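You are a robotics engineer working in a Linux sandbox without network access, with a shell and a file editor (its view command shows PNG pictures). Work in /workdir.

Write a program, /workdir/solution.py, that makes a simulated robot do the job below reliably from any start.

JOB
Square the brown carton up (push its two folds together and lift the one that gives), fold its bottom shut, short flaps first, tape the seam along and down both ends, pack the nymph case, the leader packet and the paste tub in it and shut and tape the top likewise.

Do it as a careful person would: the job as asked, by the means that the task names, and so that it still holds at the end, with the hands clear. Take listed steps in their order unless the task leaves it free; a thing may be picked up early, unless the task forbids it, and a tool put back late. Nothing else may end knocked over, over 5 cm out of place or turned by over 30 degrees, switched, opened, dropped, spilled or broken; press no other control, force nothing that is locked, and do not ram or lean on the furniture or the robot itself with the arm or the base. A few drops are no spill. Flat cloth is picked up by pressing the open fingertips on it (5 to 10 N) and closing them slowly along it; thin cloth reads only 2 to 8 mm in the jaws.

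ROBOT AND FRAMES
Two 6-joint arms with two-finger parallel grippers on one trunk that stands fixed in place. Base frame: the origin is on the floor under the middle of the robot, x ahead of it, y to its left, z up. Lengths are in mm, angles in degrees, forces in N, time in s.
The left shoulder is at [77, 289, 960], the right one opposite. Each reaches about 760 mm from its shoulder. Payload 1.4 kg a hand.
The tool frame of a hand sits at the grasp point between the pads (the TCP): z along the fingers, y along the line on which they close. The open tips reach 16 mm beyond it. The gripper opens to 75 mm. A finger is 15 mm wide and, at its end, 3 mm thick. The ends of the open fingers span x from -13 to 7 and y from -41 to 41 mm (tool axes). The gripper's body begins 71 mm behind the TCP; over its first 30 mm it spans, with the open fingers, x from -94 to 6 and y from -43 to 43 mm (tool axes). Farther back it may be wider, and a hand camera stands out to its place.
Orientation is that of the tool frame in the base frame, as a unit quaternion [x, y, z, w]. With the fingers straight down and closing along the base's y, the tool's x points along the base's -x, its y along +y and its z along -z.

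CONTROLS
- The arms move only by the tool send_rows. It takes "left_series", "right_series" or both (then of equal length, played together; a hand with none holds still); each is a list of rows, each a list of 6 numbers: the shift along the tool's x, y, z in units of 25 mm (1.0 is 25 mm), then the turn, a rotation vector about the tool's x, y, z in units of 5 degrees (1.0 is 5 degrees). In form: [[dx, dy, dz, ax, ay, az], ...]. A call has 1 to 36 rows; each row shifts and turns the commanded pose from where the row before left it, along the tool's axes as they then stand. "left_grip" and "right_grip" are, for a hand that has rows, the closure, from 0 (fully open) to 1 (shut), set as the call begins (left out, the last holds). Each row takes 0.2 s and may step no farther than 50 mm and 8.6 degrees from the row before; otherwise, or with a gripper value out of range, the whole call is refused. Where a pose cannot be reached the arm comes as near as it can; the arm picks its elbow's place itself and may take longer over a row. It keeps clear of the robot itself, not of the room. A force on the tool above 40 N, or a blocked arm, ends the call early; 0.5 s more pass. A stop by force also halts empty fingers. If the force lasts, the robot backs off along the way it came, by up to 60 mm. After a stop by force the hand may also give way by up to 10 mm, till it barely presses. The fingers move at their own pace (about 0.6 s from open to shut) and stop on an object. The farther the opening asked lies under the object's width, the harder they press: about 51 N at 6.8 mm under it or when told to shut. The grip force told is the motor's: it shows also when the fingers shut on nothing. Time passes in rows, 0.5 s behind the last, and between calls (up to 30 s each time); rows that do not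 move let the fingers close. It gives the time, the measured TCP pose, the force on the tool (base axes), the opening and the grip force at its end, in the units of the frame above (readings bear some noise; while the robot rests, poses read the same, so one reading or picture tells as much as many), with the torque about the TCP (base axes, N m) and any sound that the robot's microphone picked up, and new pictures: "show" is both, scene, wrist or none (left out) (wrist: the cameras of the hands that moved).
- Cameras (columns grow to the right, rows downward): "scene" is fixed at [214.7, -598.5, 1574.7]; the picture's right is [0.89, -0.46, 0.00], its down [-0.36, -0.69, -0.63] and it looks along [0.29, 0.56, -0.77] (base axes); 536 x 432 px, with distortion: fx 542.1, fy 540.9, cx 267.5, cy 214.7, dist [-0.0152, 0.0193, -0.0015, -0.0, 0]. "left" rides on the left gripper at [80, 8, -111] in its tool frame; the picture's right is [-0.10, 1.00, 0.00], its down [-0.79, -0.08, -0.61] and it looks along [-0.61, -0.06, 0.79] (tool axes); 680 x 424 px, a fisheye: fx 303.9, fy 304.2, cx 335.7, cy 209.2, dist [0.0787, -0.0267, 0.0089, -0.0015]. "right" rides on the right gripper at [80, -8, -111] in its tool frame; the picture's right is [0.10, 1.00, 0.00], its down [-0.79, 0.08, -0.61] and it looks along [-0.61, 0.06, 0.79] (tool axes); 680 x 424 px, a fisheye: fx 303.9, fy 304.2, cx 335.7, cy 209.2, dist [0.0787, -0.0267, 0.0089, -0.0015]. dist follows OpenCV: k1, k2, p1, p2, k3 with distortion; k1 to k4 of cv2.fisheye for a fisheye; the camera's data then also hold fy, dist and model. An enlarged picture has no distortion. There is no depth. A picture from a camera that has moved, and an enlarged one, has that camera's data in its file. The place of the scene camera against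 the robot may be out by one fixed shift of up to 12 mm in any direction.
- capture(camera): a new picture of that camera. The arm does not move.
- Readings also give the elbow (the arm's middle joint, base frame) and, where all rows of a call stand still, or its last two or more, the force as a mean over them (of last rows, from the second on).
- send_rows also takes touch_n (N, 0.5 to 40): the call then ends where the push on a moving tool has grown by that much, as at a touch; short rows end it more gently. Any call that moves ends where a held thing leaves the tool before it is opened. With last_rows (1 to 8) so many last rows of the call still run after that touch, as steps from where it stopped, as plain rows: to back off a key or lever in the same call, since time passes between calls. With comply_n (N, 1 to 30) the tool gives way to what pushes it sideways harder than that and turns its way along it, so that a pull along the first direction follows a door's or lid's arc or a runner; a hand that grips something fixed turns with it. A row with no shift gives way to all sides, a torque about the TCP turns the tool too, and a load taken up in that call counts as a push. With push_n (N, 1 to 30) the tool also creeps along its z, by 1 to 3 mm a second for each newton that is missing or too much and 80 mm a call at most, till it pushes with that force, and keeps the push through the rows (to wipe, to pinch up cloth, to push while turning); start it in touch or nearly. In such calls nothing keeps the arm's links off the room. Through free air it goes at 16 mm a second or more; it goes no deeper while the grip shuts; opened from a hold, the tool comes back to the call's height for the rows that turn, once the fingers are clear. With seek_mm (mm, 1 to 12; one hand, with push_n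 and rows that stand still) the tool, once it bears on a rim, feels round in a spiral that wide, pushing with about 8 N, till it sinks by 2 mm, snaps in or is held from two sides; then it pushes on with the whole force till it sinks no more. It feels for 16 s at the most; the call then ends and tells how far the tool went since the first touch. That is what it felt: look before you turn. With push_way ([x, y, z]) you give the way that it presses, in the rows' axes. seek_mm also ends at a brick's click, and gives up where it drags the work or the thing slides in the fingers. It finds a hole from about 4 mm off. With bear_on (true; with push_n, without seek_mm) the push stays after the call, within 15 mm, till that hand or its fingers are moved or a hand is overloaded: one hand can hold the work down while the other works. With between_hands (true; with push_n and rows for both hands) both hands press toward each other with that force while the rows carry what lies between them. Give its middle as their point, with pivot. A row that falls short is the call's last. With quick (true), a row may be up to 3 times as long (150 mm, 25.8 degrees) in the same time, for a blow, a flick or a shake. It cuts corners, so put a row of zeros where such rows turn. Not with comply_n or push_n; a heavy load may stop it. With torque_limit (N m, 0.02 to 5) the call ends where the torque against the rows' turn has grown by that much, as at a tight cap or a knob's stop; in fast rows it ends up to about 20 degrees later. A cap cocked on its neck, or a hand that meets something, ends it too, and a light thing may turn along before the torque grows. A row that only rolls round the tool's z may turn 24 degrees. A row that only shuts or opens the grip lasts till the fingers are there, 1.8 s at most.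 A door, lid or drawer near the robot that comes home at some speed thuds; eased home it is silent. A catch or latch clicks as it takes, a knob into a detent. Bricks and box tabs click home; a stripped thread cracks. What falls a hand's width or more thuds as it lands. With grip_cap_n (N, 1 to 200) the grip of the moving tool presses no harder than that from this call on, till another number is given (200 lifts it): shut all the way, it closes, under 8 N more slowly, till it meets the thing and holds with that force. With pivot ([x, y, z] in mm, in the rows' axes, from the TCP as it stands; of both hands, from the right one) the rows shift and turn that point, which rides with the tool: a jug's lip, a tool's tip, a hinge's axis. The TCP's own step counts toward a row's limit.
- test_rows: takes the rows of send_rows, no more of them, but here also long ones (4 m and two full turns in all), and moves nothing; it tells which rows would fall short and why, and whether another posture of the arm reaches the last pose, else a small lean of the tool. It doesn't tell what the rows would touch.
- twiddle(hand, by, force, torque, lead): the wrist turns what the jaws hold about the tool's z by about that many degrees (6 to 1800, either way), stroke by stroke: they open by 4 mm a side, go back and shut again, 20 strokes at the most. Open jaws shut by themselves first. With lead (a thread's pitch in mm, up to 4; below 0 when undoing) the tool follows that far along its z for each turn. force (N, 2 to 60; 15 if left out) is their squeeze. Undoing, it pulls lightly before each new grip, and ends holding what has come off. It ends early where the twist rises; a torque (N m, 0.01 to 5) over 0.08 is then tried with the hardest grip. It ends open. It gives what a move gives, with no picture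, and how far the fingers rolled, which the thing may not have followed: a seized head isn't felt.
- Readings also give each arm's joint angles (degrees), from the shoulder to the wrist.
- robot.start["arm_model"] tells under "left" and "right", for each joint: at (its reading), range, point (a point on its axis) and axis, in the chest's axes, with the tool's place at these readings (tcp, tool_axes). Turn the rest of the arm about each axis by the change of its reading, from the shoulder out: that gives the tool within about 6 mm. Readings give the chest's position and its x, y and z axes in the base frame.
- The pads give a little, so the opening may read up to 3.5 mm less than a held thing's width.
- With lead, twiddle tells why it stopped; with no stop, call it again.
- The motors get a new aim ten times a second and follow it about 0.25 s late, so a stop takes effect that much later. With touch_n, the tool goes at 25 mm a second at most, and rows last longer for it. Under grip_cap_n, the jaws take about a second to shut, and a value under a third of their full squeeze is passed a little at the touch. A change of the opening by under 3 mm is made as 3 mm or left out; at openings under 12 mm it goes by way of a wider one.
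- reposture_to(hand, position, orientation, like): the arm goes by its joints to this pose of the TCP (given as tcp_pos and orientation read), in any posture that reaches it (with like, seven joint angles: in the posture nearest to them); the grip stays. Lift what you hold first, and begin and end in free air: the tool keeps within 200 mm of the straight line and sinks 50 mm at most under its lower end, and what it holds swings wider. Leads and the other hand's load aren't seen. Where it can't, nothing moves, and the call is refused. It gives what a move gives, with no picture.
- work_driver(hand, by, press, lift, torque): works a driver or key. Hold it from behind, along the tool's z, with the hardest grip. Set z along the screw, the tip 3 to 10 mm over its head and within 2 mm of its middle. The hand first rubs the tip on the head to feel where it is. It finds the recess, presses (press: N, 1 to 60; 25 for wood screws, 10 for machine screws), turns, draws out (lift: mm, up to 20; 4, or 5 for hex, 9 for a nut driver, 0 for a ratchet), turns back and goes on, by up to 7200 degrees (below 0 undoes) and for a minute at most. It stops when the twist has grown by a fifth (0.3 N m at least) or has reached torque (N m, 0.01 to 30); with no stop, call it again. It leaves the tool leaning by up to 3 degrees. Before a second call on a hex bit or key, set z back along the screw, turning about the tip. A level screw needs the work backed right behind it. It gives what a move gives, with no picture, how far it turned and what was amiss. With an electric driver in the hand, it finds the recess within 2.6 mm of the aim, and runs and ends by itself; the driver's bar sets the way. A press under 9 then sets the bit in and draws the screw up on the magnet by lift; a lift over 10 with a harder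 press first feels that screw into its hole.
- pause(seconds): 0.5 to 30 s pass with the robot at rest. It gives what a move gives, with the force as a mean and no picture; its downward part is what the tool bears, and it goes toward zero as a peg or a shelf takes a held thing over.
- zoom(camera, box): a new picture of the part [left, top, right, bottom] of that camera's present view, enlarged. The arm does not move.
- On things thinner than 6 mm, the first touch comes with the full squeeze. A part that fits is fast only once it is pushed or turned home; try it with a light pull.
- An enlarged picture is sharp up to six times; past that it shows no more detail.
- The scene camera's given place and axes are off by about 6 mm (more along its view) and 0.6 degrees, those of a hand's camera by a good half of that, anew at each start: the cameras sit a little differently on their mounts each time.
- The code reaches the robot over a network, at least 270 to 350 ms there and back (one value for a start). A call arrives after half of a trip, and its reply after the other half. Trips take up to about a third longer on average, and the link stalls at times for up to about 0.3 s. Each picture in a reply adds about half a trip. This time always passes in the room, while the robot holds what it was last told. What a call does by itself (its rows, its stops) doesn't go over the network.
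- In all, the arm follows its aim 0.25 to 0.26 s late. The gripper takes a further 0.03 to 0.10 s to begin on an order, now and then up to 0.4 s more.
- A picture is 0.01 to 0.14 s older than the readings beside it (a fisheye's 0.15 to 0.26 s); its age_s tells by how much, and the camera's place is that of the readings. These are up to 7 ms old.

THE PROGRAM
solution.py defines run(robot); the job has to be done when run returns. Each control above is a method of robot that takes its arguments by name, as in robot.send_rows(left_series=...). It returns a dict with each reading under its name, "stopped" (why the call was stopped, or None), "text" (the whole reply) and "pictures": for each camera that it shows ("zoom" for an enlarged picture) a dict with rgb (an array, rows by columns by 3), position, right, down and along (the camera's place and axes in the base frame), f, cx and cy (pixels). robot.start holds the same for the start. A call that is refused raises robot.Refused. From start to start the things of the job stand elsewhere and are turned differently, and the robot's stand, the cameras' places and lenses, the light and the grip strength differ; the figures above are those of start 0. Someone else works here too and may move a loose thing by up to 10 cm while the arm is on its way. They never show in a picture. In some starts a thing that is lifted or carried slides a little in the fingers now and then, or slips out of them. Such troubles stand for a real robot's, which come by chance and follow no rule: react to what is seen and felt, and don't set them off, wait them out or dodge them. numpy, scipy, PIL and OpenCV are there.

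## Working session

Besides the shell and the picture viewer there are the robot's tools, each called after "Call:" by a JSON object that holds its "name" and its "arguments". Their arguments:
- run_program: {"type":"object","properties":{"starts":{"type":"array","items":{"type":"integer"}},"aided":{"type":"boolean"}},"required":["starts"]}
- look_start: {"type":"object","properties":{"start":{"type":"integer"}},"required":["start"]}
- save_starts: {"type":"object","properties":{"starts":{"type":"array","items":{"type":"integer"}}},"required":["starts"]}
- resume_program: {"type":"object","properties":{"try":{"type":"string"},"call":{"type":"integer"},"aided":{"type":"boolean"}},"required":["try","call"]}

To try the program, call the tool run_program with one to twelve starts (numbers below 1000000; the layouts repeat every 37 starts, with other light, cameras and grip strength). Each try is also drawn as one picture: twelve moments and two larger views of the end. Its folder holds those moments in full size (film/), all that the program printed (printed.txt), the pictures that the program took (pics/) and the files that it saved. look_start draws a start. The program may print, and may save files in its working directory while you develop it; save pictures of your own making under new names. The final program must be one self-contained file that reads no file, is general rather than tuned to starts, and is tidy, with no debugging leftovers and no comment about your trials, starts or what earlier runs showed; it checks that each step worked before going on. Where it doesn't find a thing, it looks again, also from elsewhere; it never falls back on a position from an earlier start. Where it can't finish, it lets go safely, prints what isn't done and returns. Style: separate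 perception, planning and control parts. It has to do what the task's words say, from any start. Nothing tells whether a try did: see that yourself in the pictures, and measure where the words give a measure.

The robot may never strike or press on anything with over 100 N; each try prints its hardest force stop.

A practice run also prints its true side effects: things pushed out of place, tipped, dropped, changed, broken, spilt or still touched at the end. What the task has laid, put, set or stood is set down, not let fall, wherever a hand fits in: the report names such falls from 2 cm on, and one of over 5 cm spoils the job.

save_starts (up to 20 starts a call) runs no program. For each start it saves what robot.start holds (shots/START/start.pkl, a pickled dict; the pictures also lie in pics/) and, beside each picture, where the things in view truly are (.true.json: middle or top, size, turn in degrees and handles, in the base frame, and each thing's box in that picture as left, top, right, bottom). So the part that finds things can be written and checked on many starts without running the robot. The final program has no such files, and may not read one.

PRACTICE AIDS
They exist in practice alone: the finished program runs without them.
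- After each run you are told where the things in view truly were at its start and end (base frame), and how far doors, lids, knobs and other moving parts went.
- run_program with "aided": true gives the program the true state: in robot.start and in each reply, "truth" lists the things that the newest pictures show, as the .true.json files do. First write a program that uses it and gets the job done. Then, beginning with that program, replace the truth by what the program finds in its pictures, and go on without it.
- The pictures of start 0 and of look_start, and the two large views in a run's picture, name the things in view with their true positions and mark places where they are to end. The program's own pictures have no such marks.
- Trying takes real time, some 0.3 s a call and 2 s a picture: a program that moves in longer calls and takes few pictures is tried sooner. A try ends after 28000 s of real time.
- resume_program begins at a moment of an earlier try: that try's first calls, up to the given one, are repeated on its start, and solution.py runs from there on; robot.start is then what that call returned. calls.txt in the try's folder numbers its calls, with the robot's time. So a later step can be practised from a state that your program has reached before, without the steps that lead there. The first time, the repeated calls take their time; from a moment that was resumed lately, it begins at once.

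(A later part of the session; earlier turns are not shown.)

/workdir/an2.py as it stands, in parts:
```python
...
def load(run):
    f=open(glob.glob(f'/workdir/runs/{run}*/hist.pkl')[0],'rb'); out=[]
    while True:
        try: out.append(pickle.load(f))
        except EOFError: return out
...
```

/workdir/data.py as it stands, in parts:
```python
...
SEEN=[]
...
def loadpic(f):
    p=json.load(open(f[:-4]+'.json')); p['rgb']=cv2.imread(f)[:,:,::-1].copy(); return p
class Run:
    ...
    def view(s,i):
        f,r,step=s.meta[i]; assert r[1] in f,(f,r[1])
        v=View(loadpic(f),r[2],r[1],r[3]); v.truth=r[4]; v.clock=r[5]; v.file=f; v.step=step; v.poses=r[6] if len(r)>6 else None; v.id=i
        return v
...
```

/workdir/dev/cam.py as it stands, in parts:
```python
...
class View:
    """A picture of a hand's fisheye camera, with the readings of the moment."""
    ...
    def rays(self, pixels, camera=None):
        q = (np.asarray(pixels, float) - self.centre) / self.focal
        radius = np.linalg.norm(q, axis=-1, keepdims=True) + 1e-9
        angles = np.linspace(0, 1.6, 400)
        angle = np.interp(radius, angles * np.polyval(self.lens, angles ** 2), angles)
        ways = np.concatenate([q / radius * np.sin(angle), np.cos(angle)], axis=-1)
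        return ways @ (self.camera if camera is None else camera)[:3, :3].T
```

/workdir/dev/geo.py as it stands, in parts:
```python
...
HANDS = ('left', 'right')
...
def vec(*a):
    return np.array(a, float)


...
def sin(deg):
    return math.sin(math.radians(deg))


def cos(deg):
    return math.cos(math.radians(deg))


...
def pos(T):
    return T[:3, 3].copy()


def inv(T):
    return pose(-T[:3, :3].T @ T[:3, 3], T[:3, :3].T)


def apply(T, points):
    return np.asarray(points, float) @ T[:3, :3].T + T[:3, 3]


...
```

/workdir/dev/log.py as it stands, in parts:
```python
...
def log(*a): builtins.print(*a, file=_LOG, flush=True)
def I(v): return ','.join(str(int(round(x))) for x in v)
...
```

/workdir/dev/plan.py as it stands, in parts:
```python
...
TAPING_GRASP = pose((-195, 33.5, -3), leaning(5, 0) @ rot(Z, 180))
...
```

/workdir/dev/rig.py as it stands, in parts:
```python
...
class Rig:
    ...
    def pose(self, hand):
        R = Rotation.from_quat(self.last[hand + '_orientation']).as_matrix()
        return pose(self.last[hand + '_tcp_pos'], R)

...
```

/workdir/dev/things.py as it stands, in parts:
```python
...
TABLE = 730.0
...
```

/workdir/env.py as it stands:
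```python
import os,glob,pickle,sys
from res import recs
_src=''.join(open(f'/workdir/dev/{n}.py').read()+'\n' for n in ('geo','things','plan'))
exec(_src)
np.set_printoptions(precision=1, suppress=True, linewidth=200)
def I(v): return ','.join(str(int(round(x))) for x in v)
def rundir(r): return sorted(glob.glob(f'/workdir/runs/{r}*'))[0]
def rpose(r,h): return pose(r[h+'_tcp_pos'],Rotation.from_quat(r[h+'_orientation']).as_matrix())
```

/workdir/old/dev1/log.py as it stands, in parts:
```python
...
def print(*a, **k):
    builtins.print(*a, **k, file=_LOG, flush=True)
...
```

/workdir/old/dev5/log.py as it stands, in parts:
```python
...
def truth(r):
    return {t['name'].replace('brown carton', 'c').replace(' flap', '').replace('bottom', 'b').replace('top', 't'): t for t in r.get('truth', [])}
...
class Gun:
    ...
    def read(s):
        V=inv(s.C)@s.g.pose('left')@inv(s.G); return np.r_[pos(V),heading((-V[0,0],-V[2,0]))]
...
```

View /workdir/view/a.png

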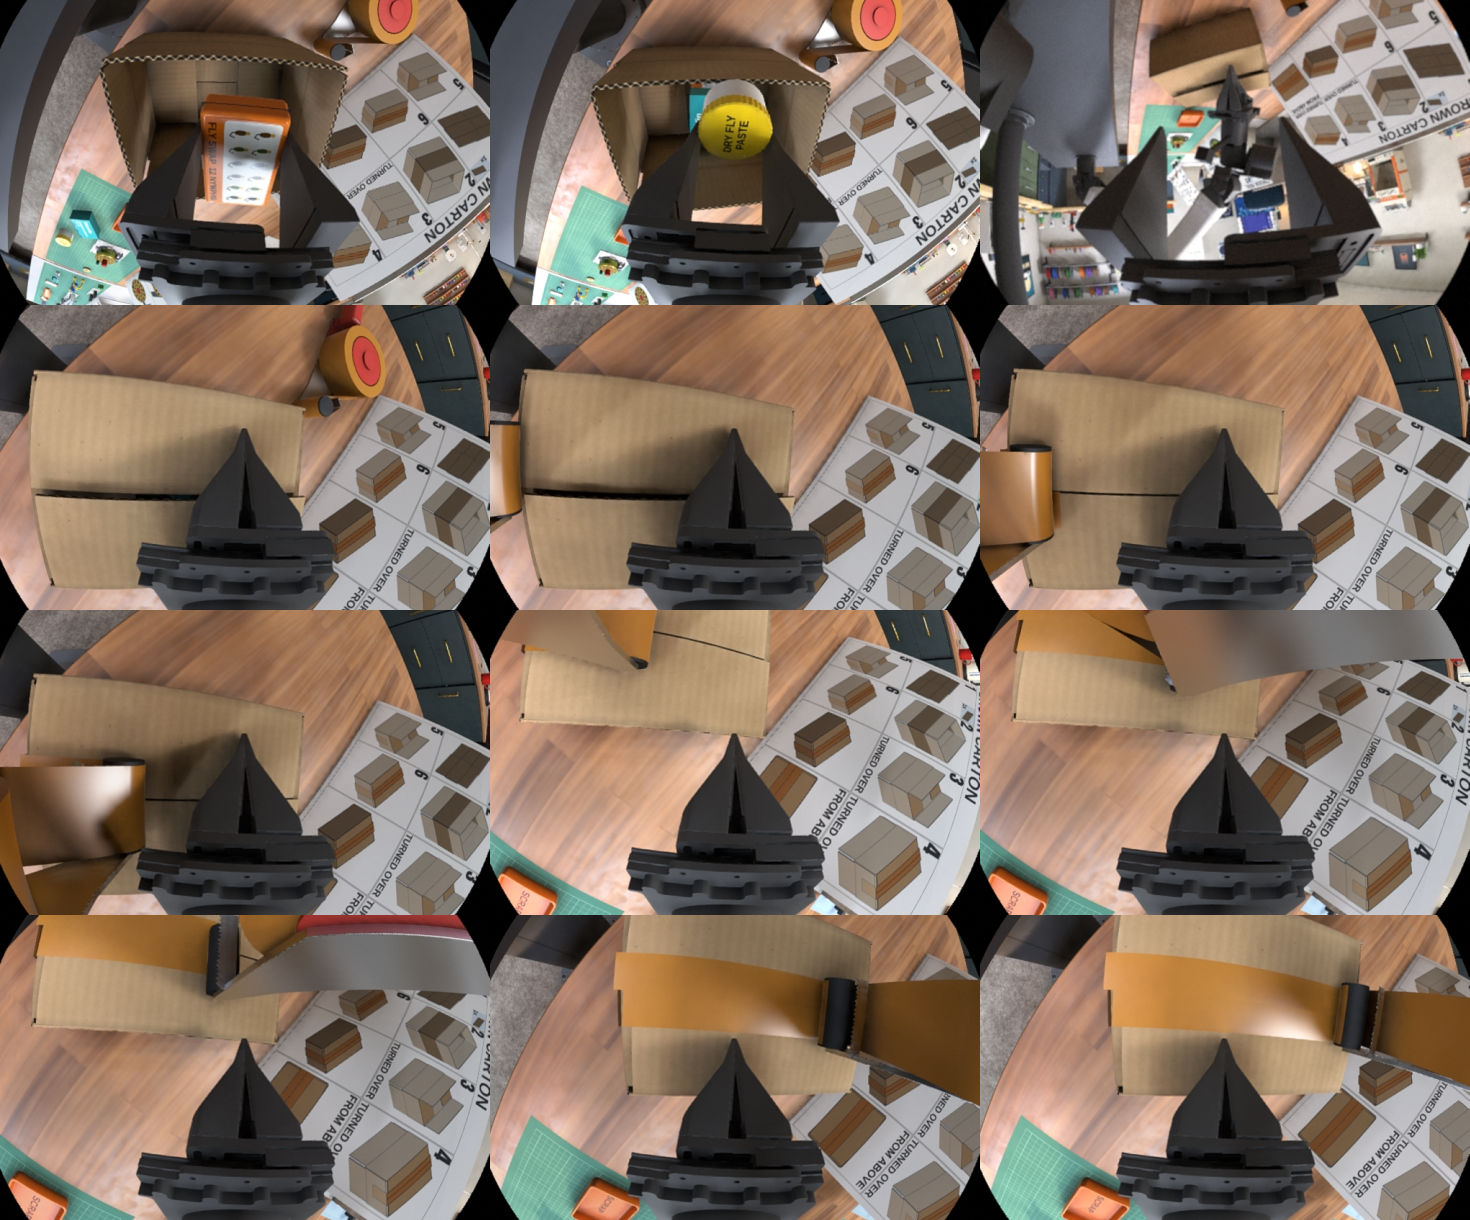

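```bash
cd /workdir; cat > k22.py <<'E'
from data import *
for name in '074 076_start0 076_start3 077_start0 077_start3 077_start17 077_start18 078_start17 078_start18 079_start3 081'.split():
    try: R=Run(name)
    except Exception as e: continue
    row=[]; n=0
    for c in R.calls:
        if c[0]=='find_roller' and c[3] is not None:
            m=R.meta[c[1][0]][1]
            if len(m)<7: continue
            C=c[2][0][0]; read=apply(inv(C),pos(m[6]['left']@inv(TAPING_GRASP)))
            if read[0]<-100 and row and not row[-1].startswith('*'):
                n+=1
                if n<3 or c[-1]==7 and n<7: print(name[:11].ljust(11),' '.join(row))
                row=[]
            row.append(('*' if read[0]<-100 else '')+I(c[3]-read).rjust(10))
    if row: print(name[:11].ljust(11),' '.join(row))
E
python3 k22.py
```

```text
074         * -12,-3,-1   -14,-6,2     3,-8,3   -9,-10,2    -10,5,4   -12,10,5
076_start0     12,6,-8
077_start3  *  28,7,-12 *   30,0,-5    30,3,-1    28,5,-1    10,-4,3   9,-10,10
077_start18 *   20,9,-8 *   21,7,-1     20,6,1    18,8,-1     8,0,-2      7,0,0
077_start18 * 19,-6,-10 *  22,-7,-7   22,-9,-6   21,-8,-7   3,-15,-7   0,-16,-3
078_start17 *   -7,0,-5    -5,0,-3    -6,0,-3    -6,1,-2    -5,2,-2    -7,1,-1    -10,2,3    -10,2,7   -17,0,16  -17,-1,23
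078_start17 *   -2,3,-3    -7,2,-4    -4,2,-2    -5,3,-2    -8,3,-3    -7,2,-1    -10,1,2    -11,1,6  -16,-1,15   -17,0,21
078_start17 *   -7,2,-3    -5,1,-3    -6,1,-2    -6,2,-2    -9,4,-2     -7,3,0     -9,3,3    -11,3,7   -15,3,15   -16,2,22
078_start18 *  20,10,-8 *   18,6,-3    16,8,-1    16,8,-1    15,7,-2    11,6,-5     9,5,-4     8,2,-2      7,2,1     3,-1,5
078_start18 *  16,7,-14 *   21,5,-8    19,5,-8    18,7,-8    17,5,-8   14,6,-10    9,2,-10    6,-1,-8    2,-3,-5    0,-5,-2
078_start18 * 16,10,-10 *   19,9,-4    16,9,-3    18,9,-3    14,9,-5    13,9,-6    11,5,-6     8,3,-5     6,1,-3      4,0,1
078_start18 * 19,-94,-1 *  19,-97,5   20,-97,7   23,-96,7   17,-97,8   15,-97,6 15,-102,10 15,-104,15 17,-115,21 19,-123,24
078_start18 *   17,5,-7 *   21,4,-2    19,4,-1    17,5,-2    17,5,-3    12,4,-4    10,0,-4   10,-2,-4    9,-3,-2     5,-3,2
079_start3  * 23,10,-12 *   23,7,-7    25,7,-3    21,7,-5    20,7,-6    13,5,-8     8,1,-3     6,-2,4    6,-8,10   7,-11,13
079_start3  *  22,7,-11 *   28,3,-7    28,4,-5    24,6,-6    19,4,-8    14,2,-9    8,-2,-4     5,-7,4    6,-10,8   8,-13,10
081         *   7,13,-9 *   9,15,-7    8,16,-7    7,16,-6    4,16,-7    3,13,-6     2,6,-2      1,2,0     2,-1,4     3,-4,5
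081         *   7,14,-9   12,18,-6   10,19,-6    7,18,-6    7,16,-6    2,12,-6     2,9,-2      3,3,1     4,-1,3     5,-2,5
```

```bash
cd /workdir; python3 - <<'E'
from data import *
R=Run('081')
g=[c for c in R.calls if c[0]=='find_gun']
print([(c[1],c[-1]) for c in g])
ro=[c[1][0] for c in R.calls if c[0]=='find_roller']
ids=[g[0][1][0],g[1][1][0],g[-2][1][0],ro[4],ro[6],ro[8]]
ims=[R.view(i).rgb[:,:,::-1] for i in ids]
cv2.imwrite('view/a.png',np.vstack([np.hstack(ims[k:k+2]) for k in range(0,6,2)]))
print(R.view(ids[0]).truth['red tape gun'])
E
```

```text
[([14], 4), ([17], 4), ([62], 7), ([65], 7), ([79], 8), ([80], 8), ([81], 8)]
{'name': 'red tape gun', 'centre': [526.0, 355.0, 759.0], 'size': [307.0, 125.0, 58.0], 'yaw': -69.0, 'tilt': 0, 'foot_top_z': [730.0, 788.0], 'handles': [[476.0, 436.0, 759.0]]}
```

View /workdir/view/a.png

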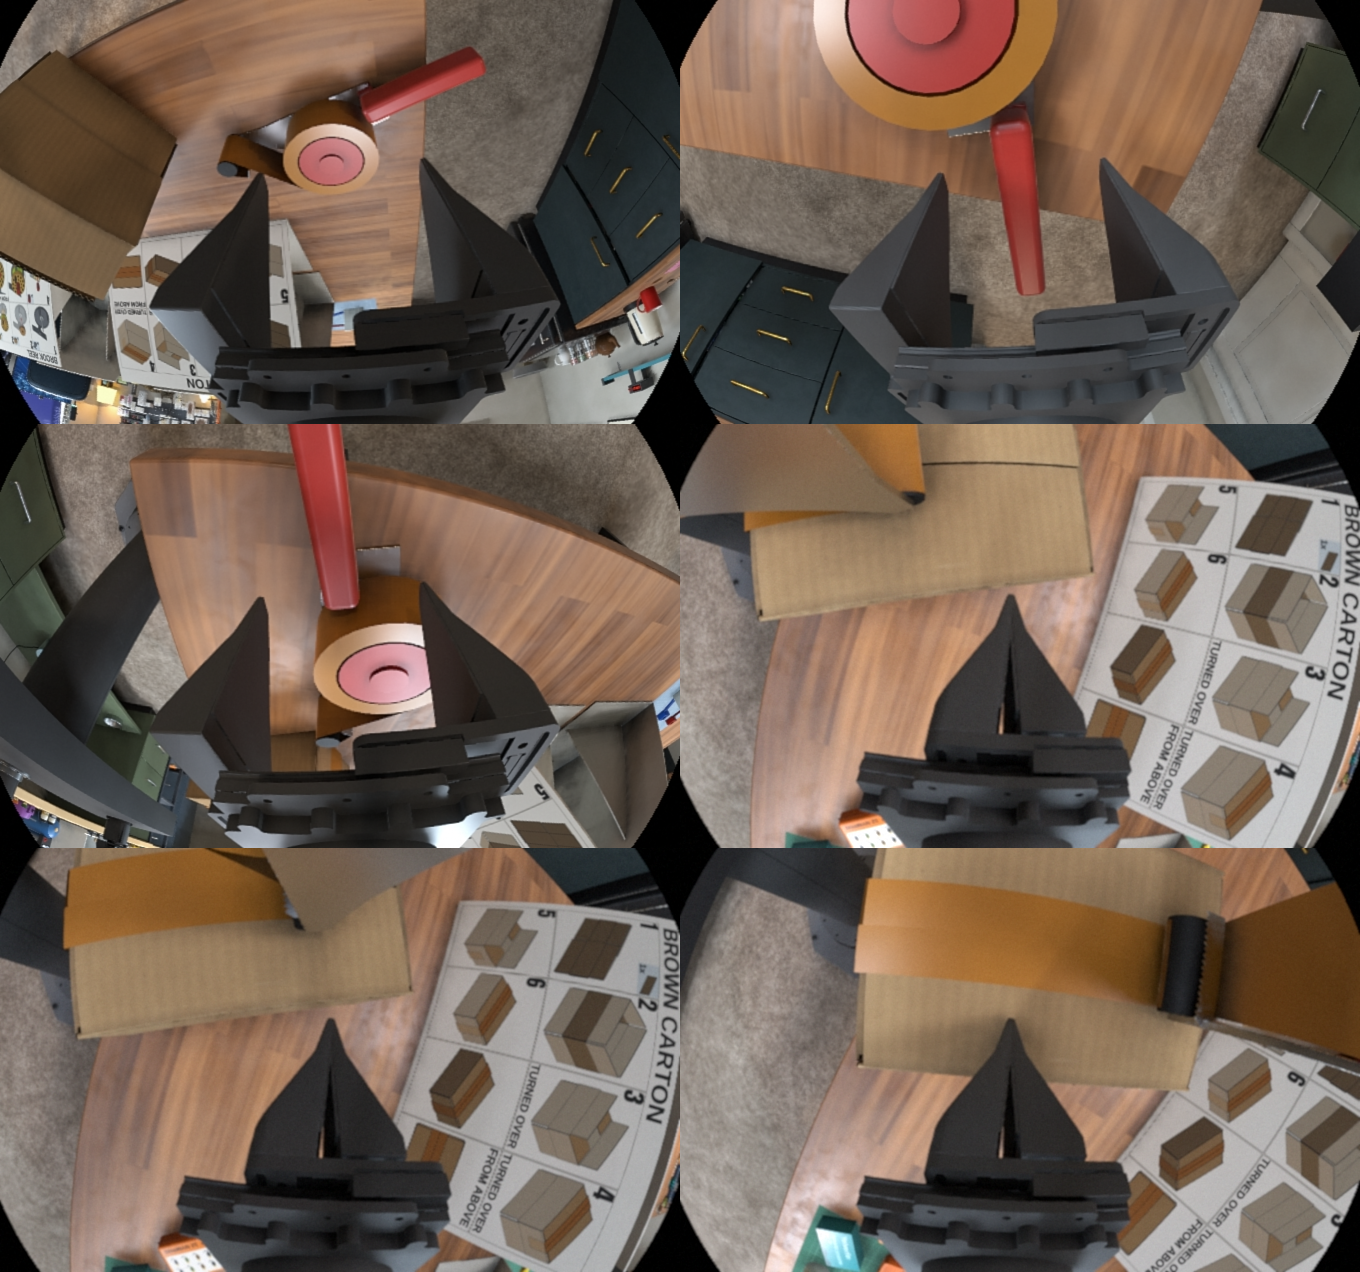

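```bash
cd /workdir; ls shots/3 shots/3/pics; python3 - <<'E'
from data import *
ims=[]
for s in range(0,36,3):
    for c in ('left','right'):
        ims.append(cv2.resize(cv2.imread(f'shots/{s}/pics/000_{c}.png'),None,fx=.37,fy=.37,interpolation=cv2.INTER_AREA))
cv2.imwrite('view/a.png',np.vstack([np.hstack(ims[k:k+6]) for k in range(0,24,6)]))
E
```

```text
shots/3:
pics
start.pkl

shots/3/pics:
000_left.json
000_left.png
000_left.true.json
000_right.json
000_right.png
000_right.true.json
000_scene.json
000_scene.png
000_scene.true.json
```

View /workdir/view/a.png

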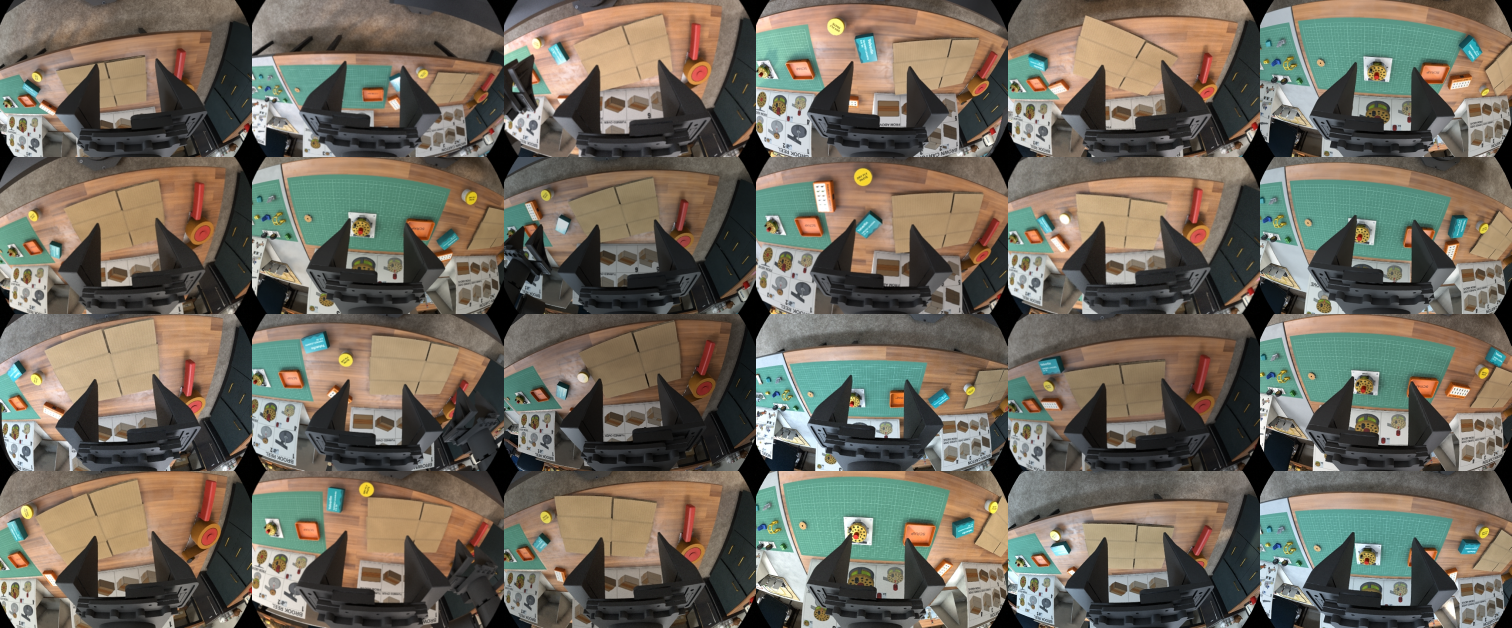

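```bash
cd /workdir; cat > k23.py <<'E'
from data import *
import pickle
print(json.load(open('shots/3/pics/000_left.true.json'))[:1] if isinstance(json.load(open('shots/3/pics/000_left.true.json')),list) else json.load(open('shots/3/pics/000_left.true.json')).keys())
P={}
for s in range(37):
    for c in HANDS:
        v=View(loadpic(f'shots/{s}/pics/000_{c}.png'),np.eye(4),c,75)
        T=json.load(open(f'shots/{s}/pics/000_{c}.true.json')); T=T if isinstance(T,list) else T['things']
        T={t['name']:t for t in T}
        im=cv2.GaussianBlur(v.rgb.astype(np.float32),(0,0),1.0)+6
        L=np.log(im); u=L[...,0]-L[...,1]; w=L[...,1]-L[...,2]; l=im.mean(2)
        F=np.dstack([u,w,l])
        def add(k,m):
            if m.sum()>40: P.setdefault(k,[]).append(np.median(F[m],0))
        yy,xx=np.mgrid[:424,:680]
        def boxm(n,sh=0.2):
            if n not in T or 'box' not in T[n]: return xx<0
            a,b,c_,d=T[n]['box']; return (xx>a+sh*(c_-a))&(xx<c_-sh*(c_-a))&(yy>b+sh*(d-b))&(yy<d-sh*(d-b))
        add('body',(yy>375)&(yy<415)&(xx>260)&(xx<430))
        add('carton',boxm('brown carton back bottom flap')&(l>70))
        R=v.rays(np.dstack([xx,yy])[::1,::1]); t=(TABLE-v.camera[2,3])/np.minimum(R[...,2],-1e-3); G=pos(v.camera)+R*t[...,None]
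        if 'scrap tray' in T:
            tx,ty=T['scrap tray']['centre'][:2]
            add('table',(G[...,0]>tx-150)&(G[...,0]<tx+60)&(G[...,1]>ty+90)&(G[...,1]<ty+300)&(l>70))
            add('mat',(u<-0.15)&(G[...,1]<ty)&(G[...,1]>ty-300)&(l>70)&(G[...,0]<tx+60))
            add('floor',(G[...,0]<tx-230)&(G[...,0]>tx-290)&(l>60))
        add('packet',boxm('leader packet')&(u<-0.1)); add('tub',boxm('paste tub')&(w>0.3)); add('case',boxm('nymph case',0)&(u>0.45)); add('tray',boxm('scrap tray')&(l>60))
        add('red',boxm('red tape gun',0)&(u>0.6)&(w<0.3)); add('amber',boxm('red tape gun',0)&(w>0.6))
        add('white',boxm('carton leaflet')&(np.abs(u)+np.abs(w)<0.2)&(l>110))
for k,a in P.items():
    a=np.array(a); print(k.ljust(7),len(a),*[np.round(np.percentile(a[:,i],[0,10,50,90,100])*(100 if i<2 else 1)).astype(int) for i in range(3)],'f',np.round(np.percentile(a[:,1]-a[:,0],[0,10,50,90,100])*100).astype(int))
E
python3 k23.py
```

```text
dict_keys(['time_s', 'things'])
body    74 [-15  -8  -4   0   8] [-12 -10  -5   0   5] [27 38 48 58 68] f [-9 -5 -2  2  4]
carton  72 [ 4 11 15 18 26] [18 21 25 30 38] [106 128 149 170 183] f [ 4  7 11 14 16]
table   54 [ 4 14 20 29 36] [ 2  9 18 28 35] [109 119 145 169 200] f [-12  -7  -4   4   9]
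mat     54 [-54 -51 -47 -40 -33] [ 3  5 10 14 20] [105 113 130 154 188] f [45 53 57 61 63]
floor   52 [-1  1  7 13 21] [-8  3  9 15 22] [ 78  85 101 117 143] f [-8 -2  1  5  6]
packet  74 [-105  -92  -70  -32  -20] [-12 -11  -6  -2   2] [ 61 110 143 197 232] f [17 31 62 84 98]
tub     69 [ 1  6 10 15 20] [ 41  57  97 132 152] [ 64 122 156 183 218] f [ 26  42  88 118 139]
case    62 [49 58 64 68 71] [ 36  62  71  85 104] [ 40  57  72  94 116] f [-17  -2   8  20  36]
tray    54 [-3 35 50 57 66] [ 3 20 35 49 95] [ 75 127 145 174 198] f [-26 -20 -15  -8  32]
red     19 [ 77  85  89  98 101] [ 2  5 10 17 21] [ 67  70  89 125 134] f [-87 -84 -78 -74 -73]
amber   19 [38 41 43 47 51] [72 73 79 85 88] [ 50  55  66  83 132] f [28 31 34 40 44]
white   16 [-7 -3  0  4  9] [-3 -1  1  4  9] [129 143 155 186 200] f [-3 -1  1  3  4]
```

```bash
cd /workdir; cat > dev/cam.py <<'E'
# ---------------------------------------------------------------- perception: the hands' cameras

PLAIN, CARD, RED, AMBER, ORANGE, TEAL, YELLOW, WHITE, DARK, WOOD = range(10)


def rising(x, low, high):
    return np.clip((x - low) / (high - low), 0, 1)


def blurred(image, sigma):
    return cv2.GaussianBlur(image, (0, 0), sigma)


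def tints(light, u, v):
    """How well each pixel fits each tint, from its log brightness and its log ratios red/green and green/blue."""
    grey = rising(np.hypot(u, v), 0.3, 0.15)
    rules = {PLAIN: [0 * u],
             CARD: [rising(v - u, -0.02, 0.08), rising(u, -0.08, 0.02), rising(v, 0.08, 0.16)],
             RED: [rising(u - v, 0.17, 0.4)],
             AMBER: [rising(v - u, 0.1, 0.3), rising(u, 0.15, 0.25)],
             ORANGE: [rising(u, 0.36, 0.48), rising(v, 0.2, 0.35)],
             TEAL: [rising(u, -0.1, -0.25), rising(v - u * 0.08, 0.1, 0.04)],
             YELLOW: [rising(v - 2 * u, 0.15, 0.4), rising(u, -0.1, -0.03)],
             WHITE: [grey, rising(light, 4.6, 4.9)],
             DARK: [rising(light, 4.45, 4.1)],
             WOOD: [rising(v - u, 0.06, -0.01), rising(u, 0.1, 0.17), rising(u, 0.55, 0.45)]}
    return np.dstack([np.min(rules[k], axis=0) for k in sorted(rules)]).astype(np.float32)


class View:
    """A picture of a hand's fisheye camera, with the readings of the moment."""

    def __init__(self, picture, tcp, hand, width):
        self.tcp, self.hand = tcp, hand
        axes = np.column_stack([picture[k] for k in ('right', 'down', 'along')])
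        self.camera = pose(picture['position'], Rotation.from_matrix(axes).as_matrix())
        self.focal = vec(picture['f'], picture['fy'])
        self.centre = vec(picture['cx'], picture['cy'])
        self.lens = np.r_[np.asarray(picture['dist'], float)[::-1], 1.0]
        logs = np.log(blurred(np.asarray(picture['rgb'], np.float32), 0.9) + 10)
        light, u, v = logs.mean(2), logs[..., 0] - logs[..., 1], logs[..., 1] - logs[..., 2]
        self.colour = np.dstack([light, 2.5 * (v - u), u + v])
        self.tints = tints(light, blurred(u, 0.8), blurred(v, 0.8))
        self.clear = self.unhidden(width)
        self.rgb = picture['rgb']  #DEV
        self.id = len(SEEN) - 1  #DEV

    def project(self, points, camera=None):
        p = apply(inv(self.camera if camera is None else camera), points)
        across = np.hypot(p[..., 0], p[..., 1]) + 1e-9
        angle = np.minimum(np.arctan2(across, p[..., 2]), 1.6)
        return p[..., :2] * (angle * np.polyval(self.lens, angle ** 2) / across)[..., None] * self.focal + self.centre

    def rays(self, pixels, camera=None):
        q = (np.asarray(pixels, float) - self.centre) / self.focal
        radius = np.linalg.norm(q, axis=-1, keepdims=True) + 1e-9
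        angles = np.linspace(0, 1.6, 400)
        angle = np.interp(radius, angles * np.polyval(self.lens, angles ** 2), angles)
        ways = np.concatenate([q / radius * np.sin(angle), np.cos(angle)], axis=-1)
        return ways @ (self.camera if camera is None else camera)[:3, :3].T

    def unhidden(self, width):
        """The pixels that lie inside the lens's circle and beside the gripper."""
        clear = np.zeros(self.colour.shape[:2], np.uint8)
        cv2.circle(clear, tuple(int(c) for c in self.centre), 335, 1, -1)
        finger = [(x, width / 2 + y, z) for x, y, z in FINGER]
        for solid in (finger, finger * vec(1, -1, 1), PALM):
            outline = cv2.convexHull(self.project(apply(self.tcp, solid)).astype(np.int32))
            cv2.fillConvexPoly(clear, outline, 0)
        return cv2.erode(clear, np.ones((9, 9)), borderValue=0)

    def sees(self, pixels):
        column, row = np.moveaxis(np.rint(pixels).astype(int), -1, 0)
        return self.clear[row.clip(0, self.clear.shape[0] - 1), column.clip(0, self.clear.shape[1] - 1)] > 0
E
cat >> dev/things.py <<'E'

# What a hand's camera sees of its own gripper, in the tool frame; a finger's y counts from its pad.
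FINGER = [(7, 0, 16), (7, 3, 16), (-13, 0, 16), (-13, 3, 16), (7, 14, -25), (7, 30, -58), (7, 0, -62), (-60, 0, -62), (-30, 30, -58)]
PALM = [(x, y, z) for x in (-90, 8) for y in range(-48, 49, 16) for z in (-62, -100)]
E
python3 - <<'E'
from data import *
R=Run('079_start3')
ims=[]
for i in (68,69,72,98):
    v=R.view(i); im=v.rgb[:,:,::-1].copy(); im=np.clip(im*1.3,0,255).astype(np.uint8)
    cs,_=cv2.findContours(v.clear,cv2.RETR_LIST,cv2.CHAIN_APPROX_NONE); cv2.drawContours(im,cs,-1,(0,255,0),1); ims.append(im)
cv2.imwrite('view/a.png',np.vstack([np.hstack(ims[:2]),np.hstack(ims[2:])]))
E
```

```text
(no output)
```

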